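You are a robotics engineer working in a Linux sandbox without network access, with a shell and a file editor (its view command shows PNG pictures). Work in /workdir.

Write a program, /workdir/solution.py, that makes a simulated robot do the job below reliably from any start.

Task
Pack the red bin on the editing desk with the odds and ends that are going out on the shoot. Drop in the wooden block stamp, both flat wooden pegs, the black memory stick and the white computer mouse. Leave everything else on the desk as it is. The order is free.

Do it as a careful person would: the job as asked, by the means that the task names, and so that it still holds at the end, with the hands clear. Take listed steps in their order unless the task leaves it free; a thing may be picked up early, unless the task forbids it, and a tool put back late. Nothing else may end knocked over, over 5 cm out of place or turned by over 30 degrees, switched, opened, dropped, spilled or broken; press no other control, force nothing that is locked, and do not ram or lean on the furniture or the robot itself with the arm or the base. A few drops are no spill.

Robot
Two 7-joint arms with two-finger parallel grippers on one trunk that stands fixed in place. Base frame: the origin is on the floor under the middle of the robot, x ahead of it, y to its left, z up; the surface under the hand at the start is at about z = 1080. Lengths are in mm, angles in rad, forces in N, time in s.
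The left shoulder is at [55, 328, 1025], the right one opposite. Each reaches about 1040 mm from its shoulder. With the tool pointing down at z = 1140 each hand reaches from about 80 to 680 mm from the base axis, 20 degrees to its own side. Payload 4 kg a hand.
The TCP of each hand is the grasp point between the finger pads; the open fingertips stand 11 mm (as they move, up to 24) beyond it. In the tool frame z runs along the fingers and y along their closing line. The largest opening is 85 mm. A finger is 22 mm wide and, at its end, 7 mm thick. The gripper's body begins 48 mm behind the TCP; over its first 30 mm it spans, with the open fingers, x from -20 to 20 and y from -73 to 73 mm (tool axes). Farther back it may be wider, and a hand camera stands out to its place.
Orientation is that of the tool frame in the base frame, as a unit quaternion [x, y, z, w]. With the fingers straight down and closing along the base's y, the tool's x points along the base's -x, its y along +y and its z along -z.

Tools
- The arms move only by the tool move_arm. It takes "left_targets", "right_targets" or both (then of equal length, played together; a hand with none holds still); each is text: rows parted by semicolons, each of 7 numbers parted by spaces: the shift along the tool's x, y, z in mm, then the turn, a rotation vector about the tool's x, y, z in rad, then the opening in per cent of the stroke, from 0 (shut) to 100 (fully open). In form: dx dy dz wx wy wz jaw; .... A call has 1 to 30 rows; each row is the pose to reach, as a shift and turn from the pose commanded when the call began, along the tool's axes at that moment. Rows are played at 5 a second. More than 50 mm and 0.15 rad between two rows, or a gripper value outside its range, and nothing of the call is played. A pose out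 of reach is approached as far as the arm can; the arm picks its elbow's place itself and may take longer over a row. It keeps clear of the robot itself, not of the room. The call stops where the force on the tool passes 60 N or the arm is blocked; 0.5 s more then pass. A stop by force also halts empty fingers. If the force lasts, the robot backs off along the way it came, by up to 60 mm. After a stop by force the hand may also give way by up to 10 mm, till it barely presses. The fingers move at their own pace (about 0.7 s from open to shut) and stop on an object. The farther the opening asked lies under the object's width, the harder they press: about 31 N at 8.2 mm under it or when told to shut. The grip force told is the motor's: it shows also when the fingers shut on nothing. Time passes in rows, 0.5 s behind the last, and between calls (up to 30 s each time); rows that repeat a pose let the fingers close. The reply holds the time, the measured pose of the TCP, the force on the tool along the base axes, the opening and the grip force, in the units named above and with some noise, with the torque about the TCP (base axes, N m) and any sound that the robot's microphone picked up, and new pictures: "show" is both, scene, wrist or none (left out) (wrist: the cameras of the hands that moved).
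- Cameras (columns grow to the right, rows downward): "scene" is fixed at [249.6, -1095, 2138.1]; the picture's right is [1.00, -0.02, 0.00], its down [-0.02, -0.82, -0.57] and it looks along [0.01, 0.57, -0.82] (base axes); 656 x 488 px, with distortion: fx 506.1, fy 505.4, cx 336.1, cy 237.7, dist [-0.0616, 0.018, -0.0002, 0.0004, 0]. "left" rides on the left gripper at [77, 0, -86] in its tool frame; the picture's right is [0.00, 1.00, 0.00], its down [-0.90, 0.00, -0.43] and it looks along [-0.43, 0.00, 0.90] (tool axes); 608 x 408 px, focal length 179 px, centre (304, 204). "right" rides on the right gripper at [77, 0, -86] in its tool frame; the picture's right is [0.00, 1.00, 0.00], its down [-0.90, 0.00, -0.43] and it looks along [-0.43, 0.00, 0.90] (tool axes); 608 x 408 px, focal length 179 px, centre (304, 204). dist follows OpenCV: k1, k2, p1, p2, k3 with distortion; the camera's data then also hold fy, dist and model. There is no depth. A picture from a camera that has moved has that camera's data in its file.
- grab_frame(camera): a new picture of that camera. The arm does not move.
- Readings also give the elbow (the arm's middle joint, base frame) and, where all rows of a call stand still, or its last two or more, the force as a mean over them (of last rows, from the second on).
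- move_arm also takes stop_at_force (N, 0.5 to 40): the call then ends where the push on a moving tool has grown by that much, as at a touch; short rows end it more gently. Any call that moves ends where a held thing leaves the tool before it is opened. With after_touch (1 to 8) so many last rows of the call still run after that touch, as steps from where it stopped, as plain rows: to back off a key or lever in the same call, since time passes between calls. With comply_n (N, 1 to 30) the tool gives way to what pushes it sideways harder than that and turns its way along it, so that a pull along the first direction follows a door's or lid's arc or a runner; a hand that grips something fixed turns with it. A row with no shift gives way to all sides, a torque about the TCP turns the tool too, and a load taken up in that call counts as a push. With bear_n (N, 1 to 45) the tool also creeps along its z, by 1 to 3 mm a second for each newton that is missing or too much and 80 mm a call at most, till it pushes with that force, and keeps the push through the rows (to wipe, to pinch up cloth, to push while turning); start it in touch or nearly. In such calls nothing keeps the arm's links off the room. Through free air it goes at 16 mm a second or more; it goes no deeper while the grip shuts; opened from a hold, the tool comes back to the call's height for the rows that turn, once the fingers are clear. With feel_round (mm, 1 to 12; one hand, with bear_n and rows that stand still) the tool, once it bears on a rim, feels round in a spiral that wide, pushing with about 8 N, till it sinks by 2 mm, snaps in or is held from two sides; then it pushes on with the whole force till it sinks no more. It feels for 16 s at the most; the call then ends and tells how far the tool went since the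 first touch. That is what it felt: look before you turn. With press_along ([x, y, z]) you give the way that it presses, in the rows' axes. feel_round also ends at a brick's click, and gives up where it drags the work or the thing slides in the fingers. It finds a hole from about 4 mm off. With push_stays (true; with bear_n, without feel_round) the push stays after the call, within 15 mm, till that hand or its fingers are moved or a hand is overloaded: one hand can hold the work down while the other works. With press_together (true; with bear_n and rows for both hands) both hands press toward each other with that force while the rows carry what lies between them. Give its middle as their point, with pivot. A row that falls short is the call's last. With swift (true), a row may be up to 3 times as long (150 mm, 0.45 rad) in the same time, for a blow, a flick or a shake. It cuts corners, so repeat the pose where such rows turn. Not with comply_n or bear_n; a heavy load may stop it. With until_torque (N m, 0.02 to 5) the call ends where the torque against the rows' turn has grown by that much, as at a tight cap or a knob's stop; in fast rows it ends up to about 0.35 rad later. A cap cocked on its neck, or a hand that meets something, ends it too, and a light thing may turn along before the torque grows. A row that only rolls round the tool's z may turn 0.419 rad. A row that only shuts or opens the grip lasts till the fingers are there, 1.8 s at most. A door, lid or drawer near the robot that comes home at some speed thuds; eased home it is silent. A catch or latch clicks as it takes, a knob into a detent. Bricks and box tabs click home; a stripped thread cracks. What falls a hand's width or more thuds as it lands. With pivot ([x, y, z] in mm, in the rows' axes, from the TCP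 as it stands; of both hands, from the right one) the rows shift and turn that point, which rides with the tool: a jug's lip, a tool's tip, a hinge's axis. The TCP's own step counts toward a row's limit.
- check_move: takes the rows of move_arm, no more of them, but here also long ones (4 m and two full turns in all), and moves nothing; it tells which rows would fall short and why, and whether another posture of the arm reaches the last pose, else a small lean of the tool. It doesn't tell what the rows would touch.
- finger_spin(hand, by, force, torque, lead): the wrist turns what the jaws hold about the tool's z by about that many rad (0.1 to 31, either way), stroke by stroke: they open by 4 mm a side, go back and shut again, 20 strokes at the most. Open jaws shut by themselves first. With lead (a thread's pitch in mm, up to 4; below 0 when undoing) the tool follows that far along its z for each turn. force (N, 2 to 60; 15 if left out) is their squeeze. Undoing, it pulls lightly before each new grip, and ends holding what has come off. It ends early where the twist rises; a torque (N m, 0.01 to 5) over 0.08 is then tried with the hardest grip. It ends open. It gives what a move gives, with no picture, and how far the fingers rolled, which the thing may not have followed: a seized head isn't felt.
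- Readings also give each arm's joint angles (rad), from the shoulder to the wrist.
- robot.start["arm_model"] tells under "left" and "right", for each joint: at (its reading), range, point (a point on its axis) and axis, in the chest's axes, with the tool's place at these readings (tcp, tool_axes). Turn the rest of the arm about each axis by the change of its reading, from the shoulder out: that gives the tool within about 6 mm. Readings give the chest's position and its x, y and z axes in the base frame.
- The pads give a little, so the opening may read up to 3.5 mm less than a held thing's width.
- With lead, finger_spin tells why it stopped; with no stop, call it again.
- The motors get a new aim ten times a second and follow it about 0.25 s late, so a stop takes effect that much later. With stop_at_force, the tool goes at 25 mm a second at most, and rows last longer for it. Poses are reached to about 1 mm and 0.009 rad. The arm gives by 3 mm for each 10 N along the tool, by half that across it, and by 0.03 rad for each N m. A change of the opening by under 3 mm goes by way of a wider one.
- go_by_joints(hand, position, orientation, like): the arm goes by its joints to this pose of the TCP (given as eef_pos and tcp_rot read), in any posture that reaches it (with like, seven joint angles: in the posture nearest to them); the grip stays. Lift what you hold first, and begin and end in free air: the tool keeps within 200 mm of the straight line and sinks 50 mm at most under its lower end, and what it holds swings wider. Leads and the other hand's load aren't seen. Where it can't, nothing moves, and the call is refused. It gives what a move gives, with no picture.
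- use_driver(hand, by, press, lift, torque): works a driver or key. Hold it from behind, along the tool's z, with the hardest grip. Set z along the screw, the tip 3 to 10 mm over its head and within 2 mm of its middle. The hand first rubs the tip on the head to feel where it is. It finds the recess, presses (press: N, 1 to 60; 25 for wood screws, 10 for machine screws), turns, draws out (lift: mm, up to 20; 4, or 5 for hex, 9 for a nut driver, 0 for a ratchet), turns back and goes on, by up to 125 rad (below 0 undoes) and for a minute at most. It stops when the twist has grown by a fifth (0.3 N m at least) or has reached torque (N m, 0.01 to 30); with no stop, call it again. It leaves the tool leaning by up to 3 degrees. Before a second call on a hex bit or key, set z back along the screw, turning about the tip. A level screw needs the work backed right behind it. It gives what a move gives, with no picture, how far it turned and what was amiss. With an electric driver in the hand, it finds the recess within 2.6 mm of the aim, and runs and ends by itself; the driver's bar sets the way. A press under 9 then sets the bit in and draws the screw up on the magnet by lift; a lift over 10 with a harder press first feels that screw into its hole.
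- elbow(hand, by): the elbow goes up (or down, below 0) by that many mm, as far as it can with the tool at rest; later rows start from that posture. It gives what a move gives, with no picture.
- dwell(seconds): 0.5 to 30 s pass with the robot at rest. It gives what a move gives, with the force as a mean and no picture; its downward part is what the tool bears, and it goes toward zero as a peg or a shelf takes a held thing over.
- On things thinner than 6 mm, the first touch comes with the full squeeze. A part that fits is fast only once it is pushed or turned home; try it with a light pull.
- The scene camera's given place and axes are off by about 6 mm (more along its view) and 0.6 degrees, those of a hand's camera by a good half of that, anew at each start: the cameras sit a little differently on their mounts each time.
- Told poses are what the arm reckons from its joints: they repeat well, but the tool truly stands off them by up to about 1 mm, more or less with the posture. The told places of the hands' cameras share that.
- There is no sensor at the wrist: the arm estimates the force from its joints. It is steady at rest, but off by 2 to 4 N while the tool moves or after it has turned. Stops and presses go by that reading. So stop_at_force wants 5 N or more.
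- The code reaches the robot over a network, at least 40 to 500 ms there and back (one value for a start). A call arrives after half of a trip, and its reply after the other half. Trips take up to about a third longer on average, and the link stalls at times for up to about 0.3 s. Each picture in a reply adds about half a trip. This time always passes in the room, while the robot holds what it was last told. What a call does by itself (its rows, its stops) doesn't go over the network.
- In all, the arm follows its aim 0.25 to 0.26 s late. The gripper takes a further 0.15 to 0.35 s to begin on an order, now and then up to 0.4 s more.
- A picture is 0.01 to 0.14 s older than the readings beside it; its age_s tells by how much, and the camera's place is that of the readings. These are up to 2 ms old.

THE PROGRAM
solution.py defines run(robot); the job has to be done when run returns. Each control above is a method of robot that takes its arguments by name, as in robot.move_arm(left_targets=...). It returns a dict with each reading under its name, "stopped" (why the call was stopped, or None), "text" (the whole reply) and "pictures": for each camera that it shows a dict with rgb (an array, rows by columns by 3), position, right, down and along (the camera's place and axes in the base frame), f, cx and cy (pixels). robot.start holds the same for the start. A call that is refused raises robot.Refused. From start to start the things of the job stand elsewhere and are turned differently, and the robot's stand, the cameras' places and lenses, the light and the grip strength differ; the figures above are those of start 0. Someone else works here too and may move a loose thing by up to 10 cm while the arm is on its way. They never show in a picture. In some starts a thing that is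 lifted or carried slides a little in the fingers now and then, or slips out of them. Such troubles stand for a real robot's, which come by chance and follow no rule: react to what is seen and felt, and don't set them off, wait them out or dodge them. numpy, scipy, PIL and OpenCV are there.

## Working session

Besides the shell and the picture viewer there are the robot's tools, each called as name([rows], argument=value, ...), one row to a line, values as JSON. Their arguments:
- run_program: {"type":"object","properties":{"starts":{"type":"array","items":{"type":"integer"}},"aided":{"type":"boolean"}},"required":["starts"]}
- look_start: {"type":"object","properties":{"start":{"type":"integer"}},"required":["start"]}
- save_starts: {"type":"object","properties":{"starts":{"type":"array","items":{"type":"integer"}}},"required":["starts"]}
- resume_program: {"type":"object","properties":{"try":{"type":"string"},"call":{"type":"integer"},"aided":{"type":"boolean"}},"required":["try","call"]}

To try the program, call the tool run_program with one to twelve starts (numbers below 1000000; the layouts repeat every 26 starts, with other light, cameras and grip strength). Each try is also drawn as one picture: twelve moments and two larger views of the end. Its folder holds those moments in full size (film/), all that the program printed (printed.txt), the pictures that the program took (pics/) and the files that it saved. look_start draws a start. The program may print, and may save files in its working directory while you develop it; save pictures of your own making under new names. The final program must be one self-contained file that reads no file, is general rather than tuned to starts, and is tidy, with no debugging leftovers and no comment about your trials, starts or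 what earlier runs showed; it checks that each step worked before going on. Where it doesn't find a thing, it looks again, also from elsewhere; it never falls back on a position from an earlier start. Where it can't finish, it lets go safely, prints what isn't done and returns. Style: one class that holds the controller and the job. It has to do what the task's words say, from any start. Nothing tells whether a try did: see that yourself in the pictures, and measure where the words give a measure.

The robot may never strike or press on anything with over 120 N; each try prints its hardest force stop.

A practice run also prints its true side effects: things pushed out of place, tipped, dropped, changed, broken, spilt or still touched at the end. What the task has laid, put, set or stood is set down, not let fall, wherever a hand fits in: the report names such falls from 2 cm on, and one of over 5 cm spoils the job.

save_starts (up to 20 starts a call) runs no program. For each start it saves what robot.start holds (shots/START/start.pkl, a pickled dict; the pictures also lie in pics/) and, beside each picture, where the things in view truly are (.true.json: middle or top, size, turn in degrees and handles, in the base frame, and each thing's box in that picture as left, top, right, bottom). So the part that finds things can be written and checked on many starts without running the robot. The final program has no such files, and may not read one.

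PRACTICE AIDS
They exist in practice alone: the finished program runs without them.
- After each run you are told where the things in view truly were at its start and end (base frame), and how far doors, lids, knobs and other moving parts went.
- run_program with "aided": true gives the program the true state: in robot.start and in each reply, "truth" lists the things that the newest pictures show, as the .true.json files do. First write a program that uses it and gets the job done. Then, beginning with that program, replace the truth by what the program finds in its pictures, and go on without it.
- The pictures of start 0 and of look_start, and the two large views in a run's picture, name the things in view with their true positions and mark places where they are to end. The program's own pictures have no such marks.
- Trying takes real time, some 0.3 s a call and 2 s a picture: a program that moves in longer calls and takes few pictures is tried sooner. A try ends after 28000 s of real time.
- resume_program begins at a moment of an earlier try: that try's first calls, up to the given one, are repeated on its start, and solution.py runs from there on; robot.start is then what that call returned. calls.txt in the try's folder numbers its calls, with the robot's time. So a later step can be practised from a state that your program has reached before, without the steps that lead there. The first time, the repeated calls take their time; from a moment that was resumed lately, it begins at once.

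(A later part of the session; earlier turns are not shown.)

run_program(starts=[3027,3028,3029,3030,3031,3032], aided=false)

```text
start 3027: the program ran to its end; ended at 334 s after 129 calls; force stops 0; side effects: none; picture: runs/028_start3027/film.png
truly, at the start (base frame, mm): archive stamp middle [333.0, 565.0, 1119.0], turned 95.0 degrees; outgoing bin middle [468.0, 368.0, 1150.0], turned 138.0 degrees; wooden peg middle [341.0, 653.0, 1083.0], turned 143.0 degrees; wooden peg middle [605.0, 221.0, 1083.0], turned 17.0 degrees; memory stick middle [107.0, 660.0, 1084.0], turned -66.0 degrees; computer mouse middle [743.0, 111.0, 1096.0], turned -30.0 degrees; wooden peg jaw middle [598.0, 219.0, 1090.0], turned to -0.0 degrees (shut 0.0, open 10.0); desk top middle [769.0, 420.0, 1057.0], slid to -0.0 (shut -140.0, open 60.0); wooden peg jaw middle [346.0, 649.0, 1090.0], turned to -0.0 degrees (shut 0.0, open 10.0); chair left armrest middle [501.0, -70.0, 889.0], turned to -0.0 degrees (shut -18.0, open 18.0); mouse mat middle [807.0, 97.0, 1081.0], turned -53.0 degrees; cue sheet page middle [685.0, 663.0, 1272.0], its own corners [[552.0, 642.0, 1255.0], [678.0, 528.0, 1258.0], [820.0, 686.0, 1275.0], [694.0, 800.0, 1275.0]], 100% lying open; chair seat middle [605.0, -349.0, 707.0], turned to 0.0 degrees (shut 0.0, open 360.0); travel mug middle [457.0, 780.0, 1165.0], turned -45.0 degrees
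truly, at the end (base frame, mm): archive stamp middle [450.0, 280.0, 1123.0], turned 87.0 degrees; outgoing bin middle [468.0, 368.0, 1150.0], turned 138.0 degrees; wooden peg middle [460.0, 458.0, 1087.0], turned 170.0 degrees; wooden peg middle [396.0, 418.0, 1087.0], turned 89.0 degrees; memory stick middle [367.0, 360.0, 1088.0], turned -178.0 degrees; computer mouse middle [554.0, 386.0, 1097.0], turned -26.0 degrees; wooden peg jaw middle [396.0, 412.0, 1093.0], turned to -0.0 degrees (shut 0.0, open 10.0); wooden peg jaw middle [467.0, 457.0, 1093.0], turned to -0.0 degrees (shut 0.0, open 10.0); chair left armrest middle [501.0, -70.0, 889.0], turned to -0.0 degrees (shut -18.0, open 18.0); chair seat middle [605.0, -349.0, 707.0], turned to 0.0 degrees (shut 0.0, open 360.0); travel mug lid middle [457.0, 780.0, 1262.0], turned -45.0 degrees; cue sheet page middle [685.0, 663.0, 1272.0], its own corners [[552.0, 642.0, 1254.0], [678.0, 528.0, 1257.0], [820.0, 686.0, 1275.0], [694.0, 800.0, 1275.0]], 100% lying open
truly, parts that move: wooden peg jaw turns from 0 (shut) to 10 (open) degrees: -0 at the start, -0 to -0 on the way, -0 at the end; desk top slides from -140 (shut) to 60 (open) mm: -0 at the start, -0.3 to -0 on the way, -0.3 at the end; wooden peg jaw turns from 0 (shut) to 10 (open) degrees: -0 at the start, -0 to -0 on the way, -0 at the end; chair left armrest turns from -18 (shut) to 18 (open) degrees: -0 at the start, -0 to -0 on the way, -0 at the end; chair seat turns from 0 (shut) to 360 (open) degrees: 0 at the start, 0 to 0 on the way, 0 at the end; wooden peg jaw turns from 0 (shut) to 10 (open) degrees: -0 at the start, -0 to -0 on the way, -0 at the end; edit monitor power key slides from 0 (shut) to 2 (open) mm: -0 at the start, -0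 to -0 on the way, -0 at the end; keyboard page up key slides from 0 (shut) to 2 (open) mm: -0 at the start, -0 to -0 on the way, -0 at the end
All five things are in the bin.

start 3028: the program ran to its end; ended at 396 s after 140 calls; force stops 0; side effects: none; picture: runs/028_start3028/film.png
truly, at the start (base frame, mm): archive stamp middle [761.0, -406.0, 1119.0], turned 89.0 degrees; outgoing bin middle [454.0, -567.0, 1150.0], turned -44.0 degrees; wooden peg middle [692.0, -103.0, 1083.0], turned 11.0 degrees; memory stick middle [686.0, -245.0, 1084.0], turned 59.0 degrees; computer mouse middle [147.0, -778.0, 1096.0], turned -120.0 degrees; mixer channel seven pan knob middle [486.0, 433.0, 810.0], turned to -0.0 degrees (shut -135.0, open 135.0); mixer channel six pan knob middle [467.0, 452.0, 810.0], turned to -0.0 degrees (shut -135.0, open 135.0); mixer channel eight pan knob middle [506.0, 413.0, 810.0], turned to -0.0 degrees (shut -135.0, open 135.0); mixer channel five pan knob middle [448.0, 472.0, 810.0], turned to -0.0 degrees (shut -135.0, open 135.0); mixer channel eight fader middle [448.0, 356.0, 782.0], slid to 30.0 (shut 0.0, open 60.0); mixer channel seven mute key middle [468.0, 414.0, 793.0], slid to -0.0 (shut 0.0, open 2.0); wooden peg jaw middle [225.0, -659.0, 1090.0], turned to -0.0 degrees (shut 0.0, open 10.0); mixer channel nine pan knob middle [525.0, 394.0, 810.0], turned to -0.0 degrees (shut -135.0, open 135.0); mixer channel seven fader middle [409.0, 355.0, 773.0], slid to -0.0 (shut 0.0, open 60.0); mixer channel seven bass knob middle [510.0, 456.0, 820.0], turned to -0.0 degrees (shut -135.0, open 135.0); mixer channel six fader middle [389.0, 374.0, 773.0], slid to -0.0 (shut 0.0, open 60.0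)
truly, at the end (base frame, mm): archive stamp middle [484.0, -459.0, 1123.0], turned 151.0 degrees; outgoing bin middle [454.0, -567.0, 1150.0], turned -44.0 degrees; wooden peg middle [548.0, -572.0, 1087.0], turned 6.0 degrees; wooden peg middle [491.0, -527.0, 1087.0], turned 28.0 degrees; memory stick middle [470.0, -670.0, 1088.0], turned -99.0 degrees; computer mouse middle [380.0, -562.0, 1097.0], turned -33.0 degrees; wooden peg jaw middle [485.0, -530.0, 1093.0], turned to -0.0 degrees (shut 0.0, open 10.0); wooden peg jaw middle [541.0, -573.0, 1093.0], turned to -0.0 degrees (shut 0.0, open 10.0); mixer channel seven pan knob middle [486.0, 433.0, 810.0], turned to -0.0 degrees (shut -135.0, open 135.0); mixer channel six pan knob middle [467.0, 452.0, 810.0], turned to -0.0 degrees (shut -135.0, open 135.0); mixer channel eight pan knob middle [506.0, 413.0, 810.0], turned to -0.0 degrees (shut -135.0, open 135.0); mixer channel five pan knob middle [448.0, 472.0, 810.0], turned to -0.0 degrees (shut -135.0, open 135.0); mixer channel eight fader middle [448.0, 356.0, 782.0], slid to 30.0 (shut 0.0, open 60.0); mixer channel nine pan knob middle [525.0, 394.0, 810.0], turned to -0.0 degrees (shut -135.0, open 135.0); mixer channel seven fader middle [409.0, 355.0, 773.0], slid to -0.0 (shut 0.0, open 60.0); mixer channel seven bass knob middle [510.0, 456.0, 820.0], turned to -0.0 degrees (shut -135.0, open 135.0)
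truly, parts that move: mixer channel seven pan knob turns from -135 (shut) to 135 (open) degrees: -0 at the start, -0 to -0 on the way, -0 at the end; mixer channel six pan knob turns from -135 (shut) to 135 (open) degrees: -0 at the start, -0 to -0 on the way, -0 at the end; mixer channel eight pan knob turns from -135 (shut) to 135 (open) degrees: -0 at the start, -0 to -0 on the way, -0 at the end; mixer channel five pan knob turns from -135 (shut) to 135 (open) degrees: -0 at the start, -0 to -0 on the way, -0 at the end; mixer channel eight fader slides from 0 (shut) to 60 (open) mm: 30 at the start, 30 to 30 on the way, 30 at the end; mixer channel seven mute key slides from 0 (shut) to 2 (open) mm: -0 at the start, -0 to -0 on the way, -0 at the end; wooden peg jaw turns from 0 (shut) to 10 (open) degrees: -0 at the start, -0 to -0 on the way, -0 at the end; mixer channel nine pan knob turns from -135 (shut) to 135 (open) degrees: -0 at the start, -0 to -0 on the way, -0 at the end
All five things are in the bin.

start 3029: the program ran to its end; ended at 385 s after 148 calls; force stops 0; side effects: none; picture: runs/028_start3029/film.png
truly, at the start (base frame, mm): archive stamp middle [160.0, 711.0, 1119.0], turned -68.0 degrees; outgoing bin middle [437.0, 406.0, 1150.0], turned 138.0 degrees; wooden peg middle [222.0, 495.0, 1083.0], turned 38.0 degrees; wooden peg middle [547.0, 106.0, 1083.0], turned -39.0 degrees; memory stick middle [280.0, 774.0, 1084.0], turned 94.0 degrees; computer mouse middle [708.0, 147.0, 1096.0], turned -30.0 degrees; wooden peg jaw middle [542.0, 110.0, 1090.0], turned to -0.0 degrees (shut 0.0, open 10.0); mouse mat middle [772.0, 133.0, 1081.0], turned -53.0 degrees; desk top middle [734.0, 455.0, 1057.0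], slid to -0.0 (shut -140.0, open 60.0); memory stick middle [804.0, 452.0, 1084.0], turned -35.0 degrees; memory stick middle [870.0, 411.0, 1084.0], turned -55.0 degrees; charging lead small plug middle [972.0, 214.0, 1083.0], turned -111.0 degrees; chair left armrest middle [465.0, -35.0, 889.0], turned to -0.0 degrees (shut -18.0, open 18.0); standing desk up key middle [834.0, -222.0, 1027.0], slid to -0.0 (shut 0.0, open 2.0); mobile phone middle [904.0, -34.0, 1084.0], turned -49.0 degrees; charging lead wide plug middle [913.0, 407.0, 1084.0], turned 168.0 degrees
truly, at the end (base frame, mm): archive stamp middle [344.0, 384.0, 1123.0], turned -130.0 degrees; outgoing bin middle [437.0, 406.0, 1150.0], turned 138.0 degrees; wooden peg middle [445.0, 369.0, 1087.0], turned -6.0 degrees; wooden peg middle [539.0, 403.0, 1087.0], turned 7.0 degrees; memory stick middle [434.0, 309.0, 1088.0], turned 20.0 degrees; computer mouse middle [430.0, 500.0, 1097.0], turned 74.0 degrees; wooden peg jaw middle [438.0, 370.0, 1093.0], turned to -0.0 degrees (shut 0.0, open 10.0); wooden peg jaw middle [532.0, 403.0, 1093.0], turned to -0.0 degrees (shut 0.0, open 10.0); standing desk up key middle [834.0, -222.0, 1027.0], slid to -0.0 (shut 0.0, open 2.0); chair left armrest middle [465.0, -35.0, 889.0], turned to -0.0 degrees (shut -18.0, open 18.0); chair right armrest middle [772.0, -526.0, 889.0], turned to -0.0 degrees (shut -18.0, open 18.0); cue sheet page middle [650.0, 699.0, 1272.0], its own corners [[516.0, 677.0, 1254.0], [642.0, 563.0, 1257.0], [785.0, 722.0, 1275.0], [658.0, 835.0, 1275.0]], 100% lying open; chair seat middle [569.0, -313.0, 707.0], turned to 0.0 degrees (shut 0.0, open 360.0); travel mug lid middle [422.0, 816.0, 1262.0], turned -45.0 degrees
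truly, parts that move: wooden peg jaw turns from 0 (shut) to 10 (open) degrees: -0 at the start, -0 to -0 on the way, -0 at the end; desk top slides from -140 (shut) to 60 (open) mm: -0 at the start, -0.3 to -0 on the way, -0.3 at the end; chair left armrest turns from -18 (shut) to 18 (open) degrees: -0 at the start, -0 to -0 on the way, -0 at the end; standing desk up key slides from 0 (shut) to 2 (open) mm: -0 at the start, -0 to -0 on the way, -0 at the end; chair right armrest turns from -18 (shut) to 18 (open) degrees: -0 at the start, -0 to -0 on the way, -0 at the end; chair seat turns from 0 (shut) to 360 (open) degrees: 0 at the start, 0 to 0 on the way, 0 at the end; wooden peg jaw turns from 0 (shut) to 10 (open) degrees: -0 at the start, -0 to -0 on the way, -0 at the end; wooden peg jaw turns from 0 (shut) to 10 (open) degrees: -0 at the start, -0 to -0 on the way, -0 at the end
All five things are in the bin.

start 3030: the program ran to its end; ended at 333 s after 129 calls; force stops 0; side effects: none; picture: runs/028_start3030/film.png
truly, at the start (base frame, mm): archive stamp middle [660.0, -153.0, 1119.0], turned 138.0 degrees; outgoing bin middle [382.0, -495.0, 1150.0], turned -135.0 degrees; wooden peg middle [609.0, -161.0, 1083.0], turned 140.0 degrees; wooden peg middle [248.0, -675.0, 1083.0], turned -13.0 degrees; memory stick middle [716.0, -384.0, 1084.0], turned -37.0 degrees; computer mouse middle [111.0, -743.0, 1096.0], turned -120.0 degrees; wooden peg jaw middle [614.0, -165.0, 1090.0], turned to -0.0 degrees (shut 0.0, open 10.0); earbud middle [772.0, -247.0, 1085.0], turned -67.0 degrees; keyboard right key middle [695.0, 21.0, 1091.0], slid to -0.0 (shut 0.0, open 2.0); keyboard page down key middle [739.0,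 -23.0, 1091.0], slid to -0.0 (shut 0.0, open 2.0); keyboard page up key middle [753.0, -37.0, 1091.0], slid to -0.0 (shut 0.0, open 2.0); keyboard end key middle [753.0, -8.0, 1091.0], slid to -0.0 (shut 0.0, open 2.0); keyboard home key middle [768.0, -23.0, 1091.0], slid to -0.0 (shut 0.0, open 2.0); mixer channel eight pan knob middle [471.0, 449.0, 810.0], turned to -0.0 degrees (shut -135.0, open 135.0); mixer channel nine pan knob middle [490.0, 429.0, 810.0], turned to -0.0 degrees (shut -135.0, open 135.0); mixer channel eight fader middle [413.0, 391.0, 782.0], slid to 30.0 (shut 0.0, open 60.0)
truly, at the end (base frame, mm): archive stamp middle [490.0, -514.0, 1123.0], turned 106.0 degrees; outgoing bin middle [382.0, -495.0, 1150.0], turned -135.0 degrees; wooden peg middle [389.0, -580.0, 1087.0], turned 3.0 degrees; memory stick middle [419.0, -523.0, 1088.0], turned 14.0 degrees; computer mouse middle [376.0, -413.0, 1097.0], turned -13.0 degrees; wooden peg jaw middle [324.0, -519.0, 1093.0], turned to -0.0 degrees (shut 0.0, open 10.0); wooden peg jaw middle [382.0, -580.0, 1093.0], turned to -0.0 degrees (shut 0.0, open 10.0); mixer channel eight pan knob middle [471.0, 449.0, 810.0], turned to -0.0 degrees (shut -135.0, open 135.0); mixer channel nine pan knob middle [490.0, 429.0, 810.0], turned to -0.0 degrees (shut -135.0, open 135.0); mixer channel eight fader middle [413.0, 391.0, 782.0], slid to 30.0 (shut 0.0, open 60.0); mixer channel seven pan knob middle [451.0, 468.0, 810.0], turned to -0.0 degrees (shut -135.0, open 135.0); mixer channel ten pan knob middle [509.0, 410.0, 810.0], turned to -0.0 degrees (shut -135.0, open 135.0); mixer channel ten fader middle [452.0, 352.0, 782.0], slid to 30.0 (shut 0.0, open 60.0); mixer channel six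 pan knob middle [432.0, 487.0, 810.0], turned to -0.0 degrees (shut -135.0, open 135.0); mixer channel eight bass knob middle [494.0, 472.0, 820.0], turned to -0.0 degrees (shut -135.0, open 135.0); mixer channel nine fader middle [412.0, 351.0, 773.0], slid to -0.0 (shut 0.0, open 60.0)
truly, parts that move: wooden peg jaw turns from 0 (shut) to 10 (open) degrees: -0 at the start, -0 to -0 on the way, -0 at the end; keyboard right key slides from 0 (shut) to 2 (open) mm: -0 at the start, -0 to -0 on the way, -0 at the end; keyboard page down key slides from 0 (shut) to 2 (open) mm: -0 at the start, -0 to -0 on the way, -0 at the end; keyboard page up key slides from 0 (shut) to 2 (open) mm: -0 at the start, -0 to -0 on the way, -0 at the end; keyboard end key slides from 0 (shut) to 2 (open) mm: -0 at the start, -0 to -0 on the way, -0 at the end; keyboard home key slides from 0 (shut) to 2 (open) mm: -0 at the start, -0 to -0 on the way, -0 at the end; mixer channel eight pan knob turns from -135 (shut) to 135 (open) degrees: -0 at the start, -0 to -0 on the way, -0 at the end; mixer channel nine pan knob turns from -135 (shut) to 135 (open) degrees: -0 at the start, -0 to -0 on the way, -0 at the end
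All five things are in the bin.

start 3031: the program ran to its end; ended at 350 s after 129 calls; force stops 0; side effects: none; picture: runs/028_start3031/film.png
truly, at the start (base frame, mm): archive stamp middle [645.0, -338.0, 1119.0], turned -57.0 degrees; outgoing bin middle [368.0, -541.0, 1150.0], turned 45.0 degrees; wooden peg middle [549.0, -170.0, 1083.0], turned 60.0 degrees; wooden peg middle [282.0, -715.0, 1083.0], turned -32.0 degrees; memory stick middle [704.0, -132.0, 1084.0], turned -126.0 degrees; computer mouse middle [111.0, -743.0, 1096.0], turned -120.0 degrees; wooden peg jaw middle [545.0, -176.0, 1090.0], turned to -0.0 degrees (shut 0.0, open 10.0); travel mug middle [780.0, -457.0, 1165.0], turned -135.0 degrees; travel mug lid middle [780.0, -457.0, 1262.0], turned -135.0 degrees; mixer channel eight fader middle [413.0, 391.0, 782.0], slid to 30.0 (shut 0.0, open 60.0); mixer channel seven pan knob middle [451.0, 468.0, 810.0], turned to -0.0 degrees (shut -135.0, open 135.0); mixer channel ten pan knob middle [509.0, 410.0, 810.0], turned to -0.0 degrees (shut -135.0, open 135.0); mixer channel ten fader middle [452.0, 352.0, 782.0], slid to 30.0 (shut 0.0, open 60.0); mixer channel six pan knob middle [432.0, 487.0, 810.0], turned to -0.0 degrees (shut -135.0, open 135.0); mixer channel eight bass knob middle [494.0, 472.0, 820.0], turned to -0.0 degrees (shut -135.0, open 135.0); mixer channel nine bass knob middle [513.0, 452.0, 820.0], turned to -0.0 degrees (shut -135.0, open 135.0)
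truly, at the end (base frame, mm): archive stamp middle [276.0, -563.0, 1123.0], turned -144.0 degrees; outgoing bin middle [368.0, -541.0, 1150.0], turned 45.0 degrees; wooden peg middle [353.0, -632.0, 1087.0], turned 7.0 degrees; wooden peg middle [438.0, -623.0, 1087.0], turned -99.0 degrees; memory stick middle [469.0, -534.0, 1088.0], turned -178.0 degrees; computer mouse middle [359.0, -462.0, 1097.0], turned -54.0 degrees; wooden peg jaw middle [346.0, -632.0, 1093.0], turned to -0.0 degrees (shut 0.0, open 10.0); wooden peg jaw middle [439.0, -616.0, 1093.0], turned to -0.0 degrees (shut 0.0, open 10.0); mixer channel eight pan knob middle [471.0, 449.0, 810.0], turned to -0.0 degrees (shut -135.0, open 135.0); mixer channel nine pan knob middle [490.0, 429.0, 810.0], turned to -0.0 degrees (shut -135.0, open 135.0); mixer channel eight fader middle [413.0, 391.0, 782.0], slid to 30.0 (shut 0.0, open 60.0); mixer channel seven pan knob middle [451.0, 468.0, 810.0], turned to -0.0 degrees (shut -135.0, open 135.0); mixer channel ten pan knob middle [509.0, 410.0, 810.0], turned to -0.0 degrees (shut -135.0, open 135.0); mixer channel ten fader middle [452.0, 352.0, 782.0], slid to 30.0 (shut 0.0, open 60.0); mixer channel six pan knob middle [432.0, 487.0, 810.0], turned to -0.0 degrees (shut -135.0, open 135.0); mixer channel eight bass knob middle [494.0, 472.0, 820.0], turned to -0.0 degrees (shut -135.0, open 135.0)
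truly, parts that move: wooden peg jaw turns from 0 (shut) to 10 (open) degrees: -0 at the start, -0 to -0 on the way, -0 at the end; mixer channel eight fader slides from 0 (shut) to 60 (open) mm: 30 at the start, 30 to 30 on the way, 30 at the end; mixer channel seven pan knob turns from -135 (shut) to 135 (open) degrees: -0 at the start, -0 to -0 on the way, -0 at the end; mixer channel ten pan knob turns from -135 (shut) to 135 (open) degrees: -0 at the start, -0 to -0 on the way, -0 at the end; mixer channel ten fader slides from 0 (shut) to 60 (open) mm: 30 at the start, 30 to 30 on the way, 30 at the end; mixer channel six pan knob turns from -135 (shut) to 135 (open) degrees: -0 at the start, -0 to -0 on the way, -0 at the end; mixer channel eight bass knob turns from -135 (shut) to 135 (open) degrees: -0 at the start, -0 to -0 on the way, -0 at the end; mixer channel nine bass knob turns from -135 (shut) to 135 (open) degrees: -0 at the start, -0 to -0 on the way, -0 at the end
All five things are in the bin.

start 3032: the program ran to its end; ended at 359 s after 136 calls; force stops 0; side effects: none; picture: runs/028_start3032/film.png
truly, at the start (base frame, mm): archive stamp middle [76.0, 723.0, 1119.0], turned 146.0 degrees; outgoing bin middle [488.0, 453.0, 1150.0], turned 125.0 degrees; wooden peg middle [141.0, 614.0, 1083.0], turned 124.0 degrees; memory stick middle [332.0, 840.0, 1084.0], turned 95.0 degrees; computer mouse middle [708.0, 147.0, 1096.0], turned -30.0 degrees; keyboard page up key middle [2.0, 788.0, 1091.0], slid to -0.0 (shut 0.0, open 2.0); keyboard home key middle [-13.0, 803.0, 1091.0], slid to -0.0 (shut 0.0, open 2.0); water bottle middle [23.0, 872.0, 1181.0], turned -45.0 degrees; keyboard page down key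 middle [-12.0, 774.0, 1091.0], slid to -0.0 (shut 0.0, open 2.0); keyboard end key middle [-27.0, 789.0, 1091.0], slid to -0.0 (shut 0.0, open 2.0); keyboard insert key middle [-28.0, 818.0, 1091.0], slid to -0.0 (shut 0.0, open 2.0); keyboard clear key middle [-42.0, 804.0, 1091.0], slid to -0.0 (shut 0.0, open 2.0); keyboard function twelve key middle [-38.0, 854.0, 1091.0], slid to -0.0 (shut 0.0, open 2.0); keyboard delete key middle [-52.0, 843.0, 1091.0], slid to -0.0 (shut 0.0, open 2.0); keyboard up key middle [-56.0, 760.0, 1091.0], slid to -0.0 (shut 0.0, open 2.0); earbud middle [212.0, 808.0, 1085.0], turned 23.0 degrees
truly, at the end (base frame, mm): archive stamp middle [470.0, 604.0, 1123.0], turned 124.0 degrees; outgoing bin middle [417.0, 504.0, 1150.0], turned 125.0 degrees; wooden peg middle [396.0, 419.0, 1087.0], turned 8.0 degrees; wooden peg middle [337.0, 523.0, 1087.0], turned -114.0 degrees; memory stick middle [402.0, 594.0, 1088.0], turned 73.0 degrees; computer mouse middle [508.0, 486.0, 1097.0], turned -2.0 degrees; wooden peg jaw middle [339.0, 529.0, 1093.0], turned to -0.0 degrees (shut 0.0, open 10.0); wooden peg jaw middle [390.0, 418.0, 1093.0], turned to -0.0 degrees (shut 0.0, open 10.0); travel mug lid middle [422.0, 816.0, 1262.0], turned -45.0 degrees; standing desk up key middle [834.0, -222.0, 1027.0], slid to -0.0 (shut 0.0, open 2.0); standing desk down key middle [851.0, -240.0, 1027.0], slid to -0.0 (shut 0.0, open 2.0); chair left armrest middle [465.0, -35.0, 889.0], turned to -0.0 degrees (shut -18.0, open 18.0); standing desk first memory key middle [868.0, -258.0, 1027.0], slid to -0.0 (shut 0.0, open 2.0); travel mug middle [422.0, 816.0, 1165.0], turned -45.0 degrees; cue sheet page middle [650.0, 699.0, 1272.0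], its own corners [[516.0, 677.0, 1254.0], [642.0, 563.0, 1257.0], [785.0, 722.0, 1275.0], [658.0, 835.0, 1275.0]], 100% lying open; standing desk second memory key middle [885.0, -276.0, 1027.0], slid to -0.0 (shut 0.0, open 2.0)
truly, parts that move: keyboard page up key slides from 0 (shut) to 2 (open) mm: -0 at the start, -0 to -0 on the way, -0 at the end; keyboard home key slides from 0 (shut) to 2 (open) mm: -0 at the start, -0 to -0 on the way, -0 at the end; keyboard page down key slides from 0 (shut) to 2 (open) mm: -0 at the start, -0 to -0 on the way, -0 at the end; keyboard end key slides from 0 (shut) to 2 (open) mm: -0 at the start, -0 to -0 on the way, -0 at the end; keyboard insert key slides from 0 (shut) to 2 (open) mm: -0 at the start, -0 to -0 on the way, -0 at the end; keyboard clear key slides from 0 (shut) to 2 (open) mm: -0 at the start, -0 to -0 on the way, -0 at the end; keyboard function twelve key slides from 0 (shut) to 2 (open) mm: -0 at the start, -0 to -0 on the way, -0 at the end; keyboard delete key slides from 0 (shut) to 2 (open) mm: -0 at the start, -0 to -0 on the way, -0 at the end
All five things are in the bin.
```

run_program(starts=[3033,3034,3035,3036,3037,3038], aided=false)

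```text
start 3033: the program ran to its end; ended at 374 s after 140 calls; force stops 0; side effects: none; picture: runs/029_start3033/film.png
truly, at the start (base frame, mm): archive stamp middle [663.0, -348.0, 1119.0], turned 168.0 degrees; outgoing bin middle [447.0, -506.0, 1150.0], turned -124.0 degrees; wooden peg middle [629.0, -182.0, 1083.0], turned -175.0 degrees; wooden peg middle [320.0, -733.0, 1083.0], turned 3.0 degrees; memory stick middle [638.0, -101.0, 1084.0], turned 128.0 degrees; computer mouse middle [111.0, -743.0, 1096.0], turned -120.0 degrees; wooden peg jaw middle [313.0, -733.0, 1090.0], turned to -0.0 degrees (shut 0.0, open 10.0); mouse mat middle [97.0, -807.0, 1081.0], turned -143.0 degrees; desk top middle [420.0, -769.0, 1057.0], slid to -0.0 (shut -140.0, open 60.0); memory stick middle [417.0, -839.0, 1084.0], turned -125.0 degrees; memory stick middle [376.0, -905.0, 1084.0], turned -145.0 degrees; charging lead small plug middle [179.0, -1008.0, 1083.0], turned 159.0 degrees; mixer channel eight pan knob middle [471.0, 449.0, 810.0], turned to -0.0 degrees (shut -135.0, open 135.0); mixer channel nine pan knob middle [490.0, 429.0, 810.0], turned to -0.0 degrees (shut -135.0, open 135.0); mixer channel eight fader middle [413.0, 391.0, 782.0], slid to 30.0 (shut 0.0, open 60.0); mixer channel seven pan knob middle [451.0, 468.0, 810.0], turned to -0.0 degrees (shut -135.0, open 135.0)
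truly, at the end (base frame, mm): archive stamp middle [553.0, -497.0, 1123.0], turned 171.0 degrees; outgoing bin middle [447.0, -506.0, 1150.0], turned -124.0 degrees; wooden peg middle [452.0, -594.0, 1087.0], turned 24.0 degrees; memory stick middle [432.0, -543.0, 1088.0], turned -159.0 degrees; computer mouse middle [440.0, -423.0, 1097.0], turned -82.0 degrees; wooden peg jaw middle [368.0, -522.0, 1093.0], turned to -0.0 degrees (shut 0.0, open 10.0); wooden peg jaw middle [446.0, -597.0, 1093.0], turned to -0.0 degrees (shut 0.0, open 10.0); mixer channel eight pan knob middle [471.0, 449.0, 810.0], turned to -0.0 degrees (shut -135.0, open 135.0); mixer channel nine pan knob middle [490.0, 429.0, 810.0], turned to -0.0 degrees (shut -135.0, open 135.0); mixer channel eight fader middle [413.0, 391.0, 782.0], slid to 30.0 (shut 0.0, open 60.0); mixer channel seven pan knob middle [451.0, 468.0, 810.0], turned to -0.0 degrees (shut -135.0, open 135.0); mixer channel ten pan knob middle [509.0, 410.0, 810.0], turned to -0.0 degrees (shut -135.0, open 135.0); mixer channel ten fader middle [452.0, 352.0, 782.0], slid to 30.0 (shut 0.0, open 60.0); mixer channel six pan knob middle [432.0, 487.0, 810.0], turned to -0.0 degrees (shut -135.0, open 135.0); mixer channel eight bass knob middle [494.0, 472.0, 820.0], turned to -0.0 degrees (shut -135.0, open 135.0); mixer channel nine fader middle [412.0, 351.0, 773.0], slid to -0.0 (shut 0.0, open 60.0)
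truly, parts that move: wooden peg jaw turns from 0 (shut) to 10 (open) degrees: -0 at the start, -0 to -0 on the way, -0 at the end; desk top slides from -140 (shut) to 60 (open) mm: -0 at the start, -0.3 to -0 on the way, -0.3 at the end; mixer channel eight pan knob turns from -135 (shut) to 135 (open) degrees: -0 at the start, -0 to -0 on the way, -0 at the end; mixer channel nine pan knob turns from -135 (shut) to 135 (open) degrees: -0 at the start, -0 to -0 on the way, -0 at the end; mixer channel eight fader slides from 0 (shut) to 60 (open) mm: 30 at the start, 30 to 30 on the way, 30 at the end; mixer channel seven pan knob turns from -135 (shut) to 135 (open) degrees: -0 at the start, -0 to -0 on the way, -0 at the end; mixer channel ten fader slides from 0 (shut) to 60 (open) mm: 30 at the start, 30 to 30 on the way, 30 at the end; mixer channel six pan knob turns from -135 (shut) to 135 (open) degrees: -0 at the start, -0 to -0 on the way, -0 at the end
All five things are in the bin.

start 3034: the program ran to its end; ended at 415 s after 154 calls; force stops 0; side effects: none; picture: runs/029_start3034/film.png
truly, at the start (base frame, mm): archive stamp middle [607.0, -367.0, 1119.0], turned 102.0 degrees; outgoing bin middle [421.0, -501.0, 1150.0], turned 43.0 degrees; wooden peg middle [656.0, -62.0, 1083.0], turned 38.0 degrees; wooden peg middle [197.0, -624.0, 1083.0], turned -177.0 degrees; memory stick middle [668.0, -244.0, 1084.0], turned -127.0 degrees; computer mouse middle [111.0, -743.0, 1096.0], turned -120.0 degrees; wooden peg jaw middle [203.0, -623.0, 1090.0], turned to -0.0 degrees (shut 0.0, open 10.0); mouse mat middle [97.0, -807.0, 1081.0], turned -143.0 degrees; desk top middle [420.0, -769.0, 1057.0], slid to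 -0.0 (shut -140.0, open 60.0); memory stick middle [417.0, -839.0, 1084.0], turned -125.0 degrees; mixer channel twelve bass knob middle [572.0, 394.0, 820.0], turned to -0.0 degrees (shut -135.0, open 135.0); mixer channel eleven bass knob middle [552.0, 414.0, 820.0], turned to -0.0 degrees (shut -135.0, open 135.0); mixer channel twelve mid knob middle [595.0, 417.0, 830.0], turned to -0.0 degrees (shut -135.0, open 135.0); mixer channel eleven mid knob middle [575.0, 437.0, 830.0], turned to -0.0 degrees (shut -135.0, open 135.0); mixer channel twelve pan knob middle [548.0, 371.0, 810.0], turned to -0.0 degrees (shut -135.0, open 135.0); mixer channel eleven pan knob middle [529.0, 390.0, 810.0], turned to -0.0 degrees (shut -135.0, open 135.0)
truly, at the end (base frame, mm): archive stamp middle [428.0, -583.0, 1123.0], turned 104.0 degrees; outgoing bin middle [421.0, -501.0, 1150.0], turned 43.0 degrees; wooden peg middle [523.0, -500.0, 1086.0], turned -10.0 degrees; wooden peg middle [426.0, -422.0, 1086.0], turned 167.0 degrees; memory stick middle [437.0, -477.0, 1088.0], turned 130.0 degrees; computer mouse middle [343.0, -489.0, 1097.0], turned -20.0 degrees; wooden peg jaw middle [433.0, -424.0, 1093.0], turned to -0.0 degrees (shut 0.0, open 10.0); wooden peg jaw middle [516.0, -499.0, 1093.0], turned to -0.0 degrees (shut 0.0, open 10.0); mixer channel twelve bass knob middle [572.0, 394.0, 820.0], turned to -0.0 degrees (shut -135.0, open 135.0); mixer channel eleven bass knob middle [552.0, 414.0, 820.0], turned to -0.0 degrees (shut -135.0, open 135.0); mixer channel twelve mid knob middle [595.0, 417.0, 830.0], turned to -0.0 degrees (shut -135.0, open 135.0); mixer channel eleven mid knob middle [575.0, 437.0, 830.0], turned to -0.0 degrees (shut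 -135.0, open 135.0); mixer channel twelve pan knob middle [548.0, 371.0, 810.0], turned to -0.0 degrees (shut -135.0, open 135.0); mixer channel eleven pan knob middle [529.0, 390.0, 810.0], turned to -0.0 degrees (shut -135.0, open 135.0); mixer channel ten bass knob middle [533.0, 433.0, 820.0], turned to -0.0 degrees (shut -135.0, open 135.0); mixer channel ten mid knob middle [556.0, 456.0, 830.0], turned to -0.0 degrees (shut -135.0, open 135.0)
truly, parts that move: wooden peg jaw turns from 0 (shut) to 10 (open) degrees: -0 at the start, -0 to -0 on the way, -0 at the end; desk top slides from -140 (shut) to 60 (open) mm: -0 at the start, -0.4 to -0 on the way, -0.4 at the end; mixer channel twelve bass knob turns from -135 (shut) to 135 (open) degrees: -0 at the start, -0 to -0 on the way, -0 at the end; mixer channel eleven bass knob turns from -135 (shut) to 135 (open) degrees: -0 at the start, -0 to -0 on the way, -0 at the end; mixer channel twelve mid knob turns from -135 (shut) to 135 (open) degrees: -0 at the start, -0 to -0 on the way, -0 at the end; mixer channel eleven mid knob turns from -135 (shut) to 135 (open) degrees: -0 at the start, -0 to -0 on the way, -0 at the end; mixer channel twelve pan knob turns from -135 (shut) to 135 (open) degrees: -0 at the start, -0 to -0 on the way, -0 at the end; mixer channel eleven pan knob turns from -135 (shut) to 135 (open) degrees: -0 at the start, -0 to -0 on the way, -0 at the end
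All five things are in the bin.

start 3035: the program ran to its end; ended at 344 s after 130 calls; force stops 0; side effects: none; picture: runs/029_start3035/film.png
truly, at the start (base frame, mm): archive stamp middle [680.0, -173.0, 1119.0], turned 16.0 degrees; outgoing bin middle [448.0, -485.0, 1150.0], turned -137.0 degrees; wooden peg middle [512.0, -212.0, 1083.0], turned 164.0 degrees; wooden peg middle [17.0, -666.0, 1083.0], turned -162.0 degrees; memory stick middle [578.0, -176.0, 1084.0], turned -38.0 degrees; computer mouse middle [111.0, -743.0, 1096.0], turned -120.0 degrees; wooden peg jaw middle [518.0, -214.0, 1090.0], turned to -0.0 degrees (shut 0.0, open 10.0); desk top middle [420.0, -769.0, 1057.0], slid to -0.0 (shut -140.0, open 60.0); travel mug middle [780.0, -457.0, 1165.0], turned -135.0 degrees; cue sheet page middle [663.0, -685.0, 1272.0], its own corners [[642.0, -552.0, 1255.0], [528.0, -678.0, 1258.0], [686.0, -820.0, 1275.0], [800.0, -694.0, 1275.0]], 100% lying open; travel mug lid middle [780.0, -457.0, 1262.0], turned -135.0 degrees; phone stand middle [542.0, -823.0, 1140.0], turned -155.0 degrees; mixer channel eight pan knob middle [471.0, 449.0, 810.0], turned to -0.0 degrees (shut -135.0, open 135.0); mixer channel nine pan knob middle [490.0, 429.0, 810.0], turned to -0.0 degrees (shut -135.0, open 135.0); mixer channel eight fader middle [413.0, 391.0, 782.0], slid to 30.0 (shut 0.0, open 60.0); mixer channel seven pan knob middle [451.0, 468.0, 810.0], turned to -0.0 degrees (shut -135.0, open 135.0)
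truly, at the end (base frame, mm): archive stamp middle [486.0, -527.0, 1123.0], turned -28.0 degrees; outgoing bin middle [448.0, -485.0, 1150.0], turned -137.0 degrees; wooden peg middle [537.0, -497.0, 1087.0], turned 104.0 degrees; memory stick middle [445.0, -570.0, 1088.0], turned 6.0 degrees; computer mouse middle [445.0, -402.0, 1097.0], turned -24.0 degrees; wooden peg jaw middle [363.0, -488.0, 1093.0], turned to -0.0 degrees (shut 0.0, open 10.0); wooden peg jaw middle [538.0, -504.0, 1093.0], turned to -0.0 degrees (shut 0.0, open 10.0); mixer channel eight pan knob middle [471.0, 449.0, 810.0], turned to -0.0 degrees (shut -135.0, open 135.0); mixer channel nine pan knob middle [490.0, 429.0, 810.0], turned to -0.0 degrees (shut -135.0, open 135.0); mixer channel eight fader middle [413.0, 391.0, 782.0], slid to 30.0 (shut 0.0, open 60.0); mixer channel seven pan knob middle [451.0, 468.0, 810.0], turned to -0.0 degrees (shut -135.0, open 135.0); mixer channel ten pan knob middle [509.0, 410.0, 810.0], turned to -0.0 degrees (shut -135.0, open 135.0); mixer channel ten fader middle [452.0, 352.0, 782.0], slid to 30.0 (shut 0.0, open 60.0); mixer channel six pan knob middle [432.0, 487.0, 810.0], turned to -0.0 degrees (shut -135.0, open 135.0); mixer channel eight bass knob middle [494.0, 472.0, 820.0], turned to -0.0 degrees (shut -135.0, open 135.0); mixer channel nine fader middle [412.0, 351.0, 773.0], slid to -0.0 (shut 0.0, open 60.0)
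truly, parts that move: wooden peg jaw turns from 0 (shut) to 10 (open) degrees: -0 at the start, -0 to -0 on the way, -0 at the end; desk top slides from -140 (shut) to 60 (open) mm: -0 at the start, -0.3 to -0 on the way, -0.3 at the end; mixer channel eight pan knob turns from -135 (shut) to 135 (open) degrees: -0 at the start, -0 to -0 on the way, -0 at the end; mixer channel nine pan knob turns from -135 (shut) to 135 (open) degrees: -0 at the start, -0 to -0 on the way, -0 at the end; mixer channel eight fader slides from 0 (shut) to 60 (open) mm: 30 at the start, 30 to 30 on the way, 30 at the end; mixer channel seven pan knob turns from -135 (shut) to 135 (open) degrees: -0 at the start, -0 to -0 on the way, -0 at the end; mixer channel ten fader slides from 0 (shut) to 60 (open) mm: 30 at the start, 30 to 30 on the way, 30 at the end; mixer channel six pan knob turns from -135 (shut) to 135 (open) degrees: -0 at the start, -0 to -0 on the way, -0 at the end
All five things are in the bin.

start 3036: the program ran to its end; ended at 362 s after 140 calls; force stops 0; side effects: none; picture: runs/029_start3036/film.png
truly, at the start (base frame, mm): archive stamp middle [520.0, -230.0, 1119.0], turned 168.0 degrees; outgoing bin middle [371.0, -468.0, 1150.0], turned -132.0 degrees; memory stick middle [574.0, -168.0, 1084.0], turned 36.0 degrees; computer mouse middle [111.0, -743.0, 1096.0], turned -120.0 degrees; wooden peg jaw middle [713.0, -290.0, 1090.0], turned to -0.0 degrees (shut 0.0, open 10.0); earbud middle [772.0, -247.0, 1085.0], turned -67.0 degrees; keyboard right key middle [695.0, 21.0, 1091.0], slid to -0.0 (shut 0.0, open 2.0); keyboard page down key middle [739.0, -23.0, 1091.0], slid to -0.0 (shut 0.0, open 2.0); keyboard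 page up key middle [753.0, -37.0, 1091.0], slid to -0.0 (shut 0.0, open 2.0); keyboard up key middle [724.0, 21.0, 1091.0], slid to -0.0 (shut 0.0, open 2.0); keyboard down key middle [710.0, 35.0, 1091.0], slid to -0.0 (shut 0.0, open 2.0); keyboard end key middle [753.0, -8.0, 1091.0], slid to -0.0 (shut 0.0, open 2.0); keyboard home key middle [768.0, -23.0, 1091.0], slid to -0.0 (shut 0.0, open 2.0); mixer channel nine pan knob middle [490.0, 429.0, 810.0], turned to -0.0 degrees (shut -135.0, open 135.0); mixer channel eight fader middle [413.0, 391.0, 782.0], slid to 30.0 (shut 0.0, open 60.0); mixer channel seven pan knob middle [451.0, 468.0, 810.0], turned to -0.0 degrees (shut -135.0, open 135.0)
truly, at the end (base frame, mm): archive stamp middle [356.0, -376.0, 1123.0], turned 152.0 degrees; outgoing bin middle [371.0, -468.0, 1150.0], turned -132.0 degrees; memory stick middle [455.0, -472.0, 1088.0], turned -90.0 degrees; computer mouse middle [289.0, -464.0, 1097.0], turned -79.0 degrees; wooden peg jaw middle [419.0, -556.0, 1093.0], turned to -0.0 degrees (shut 0.0, open 10.0); wooden peg jaw middle [371.0, -595.0, 1093.0], turned to -0.0 degrees (shut 0.0, open 10.0); mixer channel eight pan knob middle [471.0, 449.0, 810.0], turned to -0.0 degrees (shut -135.0, open 135.0); mixer channel nine pan knob middle [490.0, 429.0, 810.0], turned to -0.0 degrees (shut -135.0, open 135.0); mixer channel eight fader middle [413.0, 391.0, 782.0], slid to 30.0 (shut 0.0, open 60.0); mixer channel seven pan knob middle [451.0, 468.0, 810.0], turned to -0.0 degrees (shut -135.0, open 135.0); mixer channel ten pan knob middle [509.0, 410.0, 810.0], turned to -0.0 degrees (shut -135.0, open 135.0); mixer channel ten fader middle [452.0, 352.0, 782.0], slid to 30.0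 (shut 0.0, open 60.0); mixer channel six pan knob middle [432.0, 487.0, 810.0], turned to -0.0 degrees (shut -135.0, open 135.0); mixer channel eight bass knob middle [494.0, 472.0, 820.0], turned to -0.0 degrees (shut -135.0, open 135.0); mixer channel nine bass knob middle [513.0, 452.0, 820.0], turned to -0.0 degrees (shut -135.0, open 135.0); mixer channel nine fader middle [412.0, 351.0, 773.0], slid to -0.0 (shut 0.0, open 60.0)
truly, parts that move: wooden peg jaw turns from 0 (shut) to 10 (open) degrees: -0 at the start, -0 to -0 on the way, -0 at the end; keyboard right key slides from 0 (shut) to 2 (open) mm: -0 at the start, -0 to -0 on the way, -0 at the end; keyboard page down key slides from 0 (shut) to 2 (open) mm: -0 at the start, -0 to -0 on the way, -0 at the end; keyboard page up key slides from 0 (shut) to 2 (open) mm: -0 at the start, -0 to -0 on the way, -0 at the end; keyboard up key slides from 0 (shut) to 2 (open) mm: -0 at the start, -0 to -0 on the way, -0 at the end; keyboard down key slides from 0 (shut) to 2 (open) mm: -0 at the start, -0 to -0 on the way, -0 at the end; keyboard end key slides from 0 (shut) to 2 (open) mm: -0 at the start, -0 to -0 on the way, -0 at the end; keyboard home key slides from 0 (shut) to 2 (open) mm: -0 at the start, -0 to -0 on the way, -0 at the end
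All five things are in the bin.

start 3037: the program ran to its end; ended at 340 s after 125 calls; force stops 0; side effects: none; picture: runs/029_start3037/film.png
truly, at the start (base frame, mm): archive stamp middle [677.0, -416.0, 1119.0], turned 89.0 degrees; outgoing bin middle [343.0, -610.0, 1150.0], turned 134.0 degrees; wooden peg middle [83.0, -696.0, 1083.0], turned -118.0 degrees; memory stick middle [880.0, -396.0, 1084.0], turned 46.0 degrees; computer mouse middle [147.0, -778.0, 1096.0], turned -120.0 degrees; mouse mat middle [133.0, -843.0, 1081.0], turned -143.0 degrees; wooden peg jaw middle [87.0, -690.0, 1090.0], turned to -0.0 degrees (shut 0.0, open 10.0); desk top middle [455.0, -804.0, 1057.0], slid to -0.0 (shut -140.0, open 60.0); charging lead small plug middle [214.0, -1043.0, 1083.0], turned 159.0 degrees; charging lead wide plug middle [407.0, -984.0, 1084.0], turned 78.0 degrees; charging lead middle [327.0, -1051.0, 1082.0]; mobile phone middle [-34.0, -975.0, 1084.0], turned -139.0 degrees; mixer channel seven pan knob middle [486.0, 433.0, 810.0], turned to -0.0 degrees (shut -135.0, open 135.0); mixer channel six pan knob middle [467.0, 452.0, 810.0], turned to -0.0 degrees (shut -135.0, open 135.0); mixer channel five pan knob middle [448.0, 472.0, 810.0], turned to -0.0 degrees (shut -135.0, open 135.0); mixer channel eight fader middle [448.0, 356.0, 782.0], slid to 30.0 (shut 0.0, open 60.0)
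truly, at the end (base frame, mm): archive stamp middle [443.0, -659.0, 1123.0], turned 46.0 degrees; outgoing bin middle [343.0, -610.0, 1150.0], turned 134.0 degrees; wooden peg middle [346.0, -695.0, 1087.0], turned 15.0 degrees; memory stick middle [236.0, -659.0, 1088.0], turned -51.0 degrees; computer mouse middle [338.0, -532.0, 1097.0], turned -42.0 degrees; wooden peg jaw middle [246.0, -596.0, 1093.0], turned to -0.0 degrees (shut 0.0, open 10.0); wooden peg jaw middle [339.0, -697.0, 1093.0], turned to -0.0 degrees (shut 0.0, open 10.0); mixer channel seven pan knob middle [486.0, 433.0, 810.0], turned to -0.0 degrees (shut -135.0, open 135.0); mixer channel six pan knob middle [467.0, 452.0, 810.0], turned to -0.0 degrees (shut -135.0, open 135.0); mixer channel eight pan knob middle [506.0, 413.0, 810.0], turned to -0.0 degrees (shut -135.0, open 135.0); mixer channel five pan knob middle [448.0, 472.0, 810.0], turned to -0.0 degrees (shut -135.0, open 135.0); mixer channel eight fader middle [448.0, 356.0, 782.0], slid to 30.0 (shut 0.0, open 60.0); mixer channel nine pan knob middle [525.0, 394.0, 810.0], turned to -0.0 degrees (shut -135.0, open 135.0); mixer channel seven fader middle [409.0, 355.0, 773.0], slid to -0.0 (shut 0.0, open 60.0); mixer channel seven bass knob middle [510.0, 456.0, 820.0], turned to -0.0 degrees (shut -135.0, open 135.0); mixer channel six fader middle [389.0, 374.0, 773.0], slid to -0.0 (shut 0.0, open 60.0)
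truly, parts that move: wooden peg jaw turns from 0 (shut) to 10 (open) degrees: -0 at the start, -0 to -0 on the way, -0 at the end; desk top slides from -140 (shut) to 60 (open) mm: -0 at the start, -0.3 to -0 on the way, -0.3 at the end; mixer channel seven pan knob turns from -135 (shut) to 135 (open) degrees: -0 at the start, -0 to -0 on the way, -0 at the end; mixer channel six pan knob turns from -135 (shut) to 135 (open) degrees: -0 at the start, -0 to -0 on the way, -0 at the end; mixer channel five pan knob turns from -135 (shut) to 135 (open) degrees: -0 at the start, -0 to -0 on the way, -0 at the end; mixer channel eight fader slides from 0 (shut) to 60 (open) mm: 30 at the start, 30 to 30 on the way, 30 at the end; mixer channel nine pan knob turns from -135 (shut) to 135 (open) degrees: -0 at the start, -0 to -0 on the way, -0 at the end; mixer channel seven fader slides from 0 (shut) to 60 (open) mm: -0 at the start, -0 to -0 on the way, -0 at the end
All five things are in the bin.

start 3038: the program ran to its end; ended at 335 s after 128 calls; force stops 0; side effects: none; picture: runs/029_start3038/film.png
truly, at the start (base frame, mm): archive stamp middle [448.0, -243.0, 1119.0], turned -146.0 degrees; outgoing bin middle [382.0, -495.0, 1150.0], turned -135.0 degrees; wooden peg middle [664.0, -107.0, 1083.0], turned 73.0 degrees; wooden peg middle [267.0, -705.0, 1083.0], turned -113.0 degrees; memory stick middle [529.0, -236.0, 1084.0], turned 146.0 degrees; computer mouse middle [111.0, -743.0, 1096.0], turned -120.0 degrees; wooden peg jaw middle [662.0, -113.0, 1090.0], turned to -0.0 degrees (shut 0.0, open 10.0); earbud middle [772.0, -247.0, 1085.0], turned -67.0 degrees; keyboard right key middle [695.0, 21.0, 1091.0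], slid to -0.0 (shut 0.0, open 2.0); keyboard page down key middle [739.0, -23.0, 1091.0], slid to -0.0 (shut 0.0, open 2.0); keyboard page up key middle [753.0, -37.0, 1091.0], slid to -0.0 (shut 0.0, open 2.0); keyboard up key middle [724.0, 21.0, 1091.0], slid to -0.0 (shut 0.0, open 2.0); keyboard down key middle [710.0, 35.0, 1091.0], slid to -0.0 (shut 0.0, open 2.0); keyboard end key middle [753.0, -8.0, 1091.0], slid to -0.0 (shut 0.0, open 2.0); keyboard home key middle [768.0, -23.0, 1091.0], slid to -0.0 (shut 0.0, open 2.0); mixer channel nine pan knob middle [490.0, 429.0, 810.0], turned to -0.0 degrees (shut -135.0, open 135.0)
truly, at the end (base frame, mm): archive stamp middle [287.0, -480.0, 1123.0], turned 176.0 degrees; outgoing bin middle [382.0, -495.0, 1150.0], turned -135.0 degrees; wooden peg middle [459.0, -548.0, 1087.0], turned -2.0 degrees; wooden peg middle [472.0, -492.0, 1087.0], turned -153.0 degrees; memory stick middle [361.0, -589.0, 1088.0], turned -166.0 degrees; computer mouse middle [390.0, -414.0, 1097.0], turned -92.0 degrees; wooden peg jaw middle [453.0, -548.0, 1093.0], turned to -0.0 degrees (shut 0.0, open 10.0); wooden peg jaw middle [478.0, -489.0, 1093.0], turned to -0.0 degrees (shut 0.0, open 10.0); mixer channel eight pan knob middle [471.0, 449.0, 810.0], turned to -0.0 degrees (shut -135.0, open 135.0); mixer channel nine pan knob middle [490.0, 429.0, 810.0], turned to -0.0 degrees (shut -135.0, open 135.0); mixer channel eight fader middle [413.0, 391.0, 782.0], slid to 30.0 (shut 0.0, open 60.0); mixer channel seven pan knob middle [451.0, 468.0, 810.0], turned to -0.0 degrees (shut -135.0, open 135.0); mixer channel ten pan knob middle [509.0, 410.0, 810.0], turned to -0.0 degrees (shut -135.0, open 135.0);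 mixer channel ten fader middle [452.0, 352.0, 782.0], slid to 30.0 (shut 0.0, open 60.0); mixer channel six pan knob middle [432.0, 487.0, 810.0], turned to -0.0 degrees (shut -135.0, open 135.0); mixer channel eight bass knob middle [494.0, 472.0, 820.0], turned to -0.0 degrees (shut -135.0, open 135.0)
truly, parts that move: wooden peg jaw turns from 0 (shut) to 10 (open) degrees: -0 at the start, -0 to -0 on the way, -0 at the end; keyboard right key slides from 0 (shut) to 2 (open) mm: -0 at the start, -0 to -0 on the way, -0 at the end; keyboard page down key slides from 0 (shut) to 2 (open) mm: -0 at the start, -0 to -0 on the way, -0 at the end; keyboard page up key slides from 0 (shut) to 2 (open) mm: -0 at the start, -0 to -0 on the way, -0 at the end; keyboard up key slides from 0 (shut) to 2 (open) mm: -0 at the start, -0 to -0 on the way, -0 at the end; keyboard down key slides from 0 (shut) to 2 (open) mm: -0 at the start, -0 to -0 on the way, -0 at the end; keyboard end key slides from 0 (shut) to 2 (open) mm: -0 at the start, -0 to -0 on the way, -0 at the end; keyboard home key slides from 0 (shut) to 2 (open) mm: -0 at the start, -0 to -0 on the way, -0 at the end
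All five things are in the bin.
```

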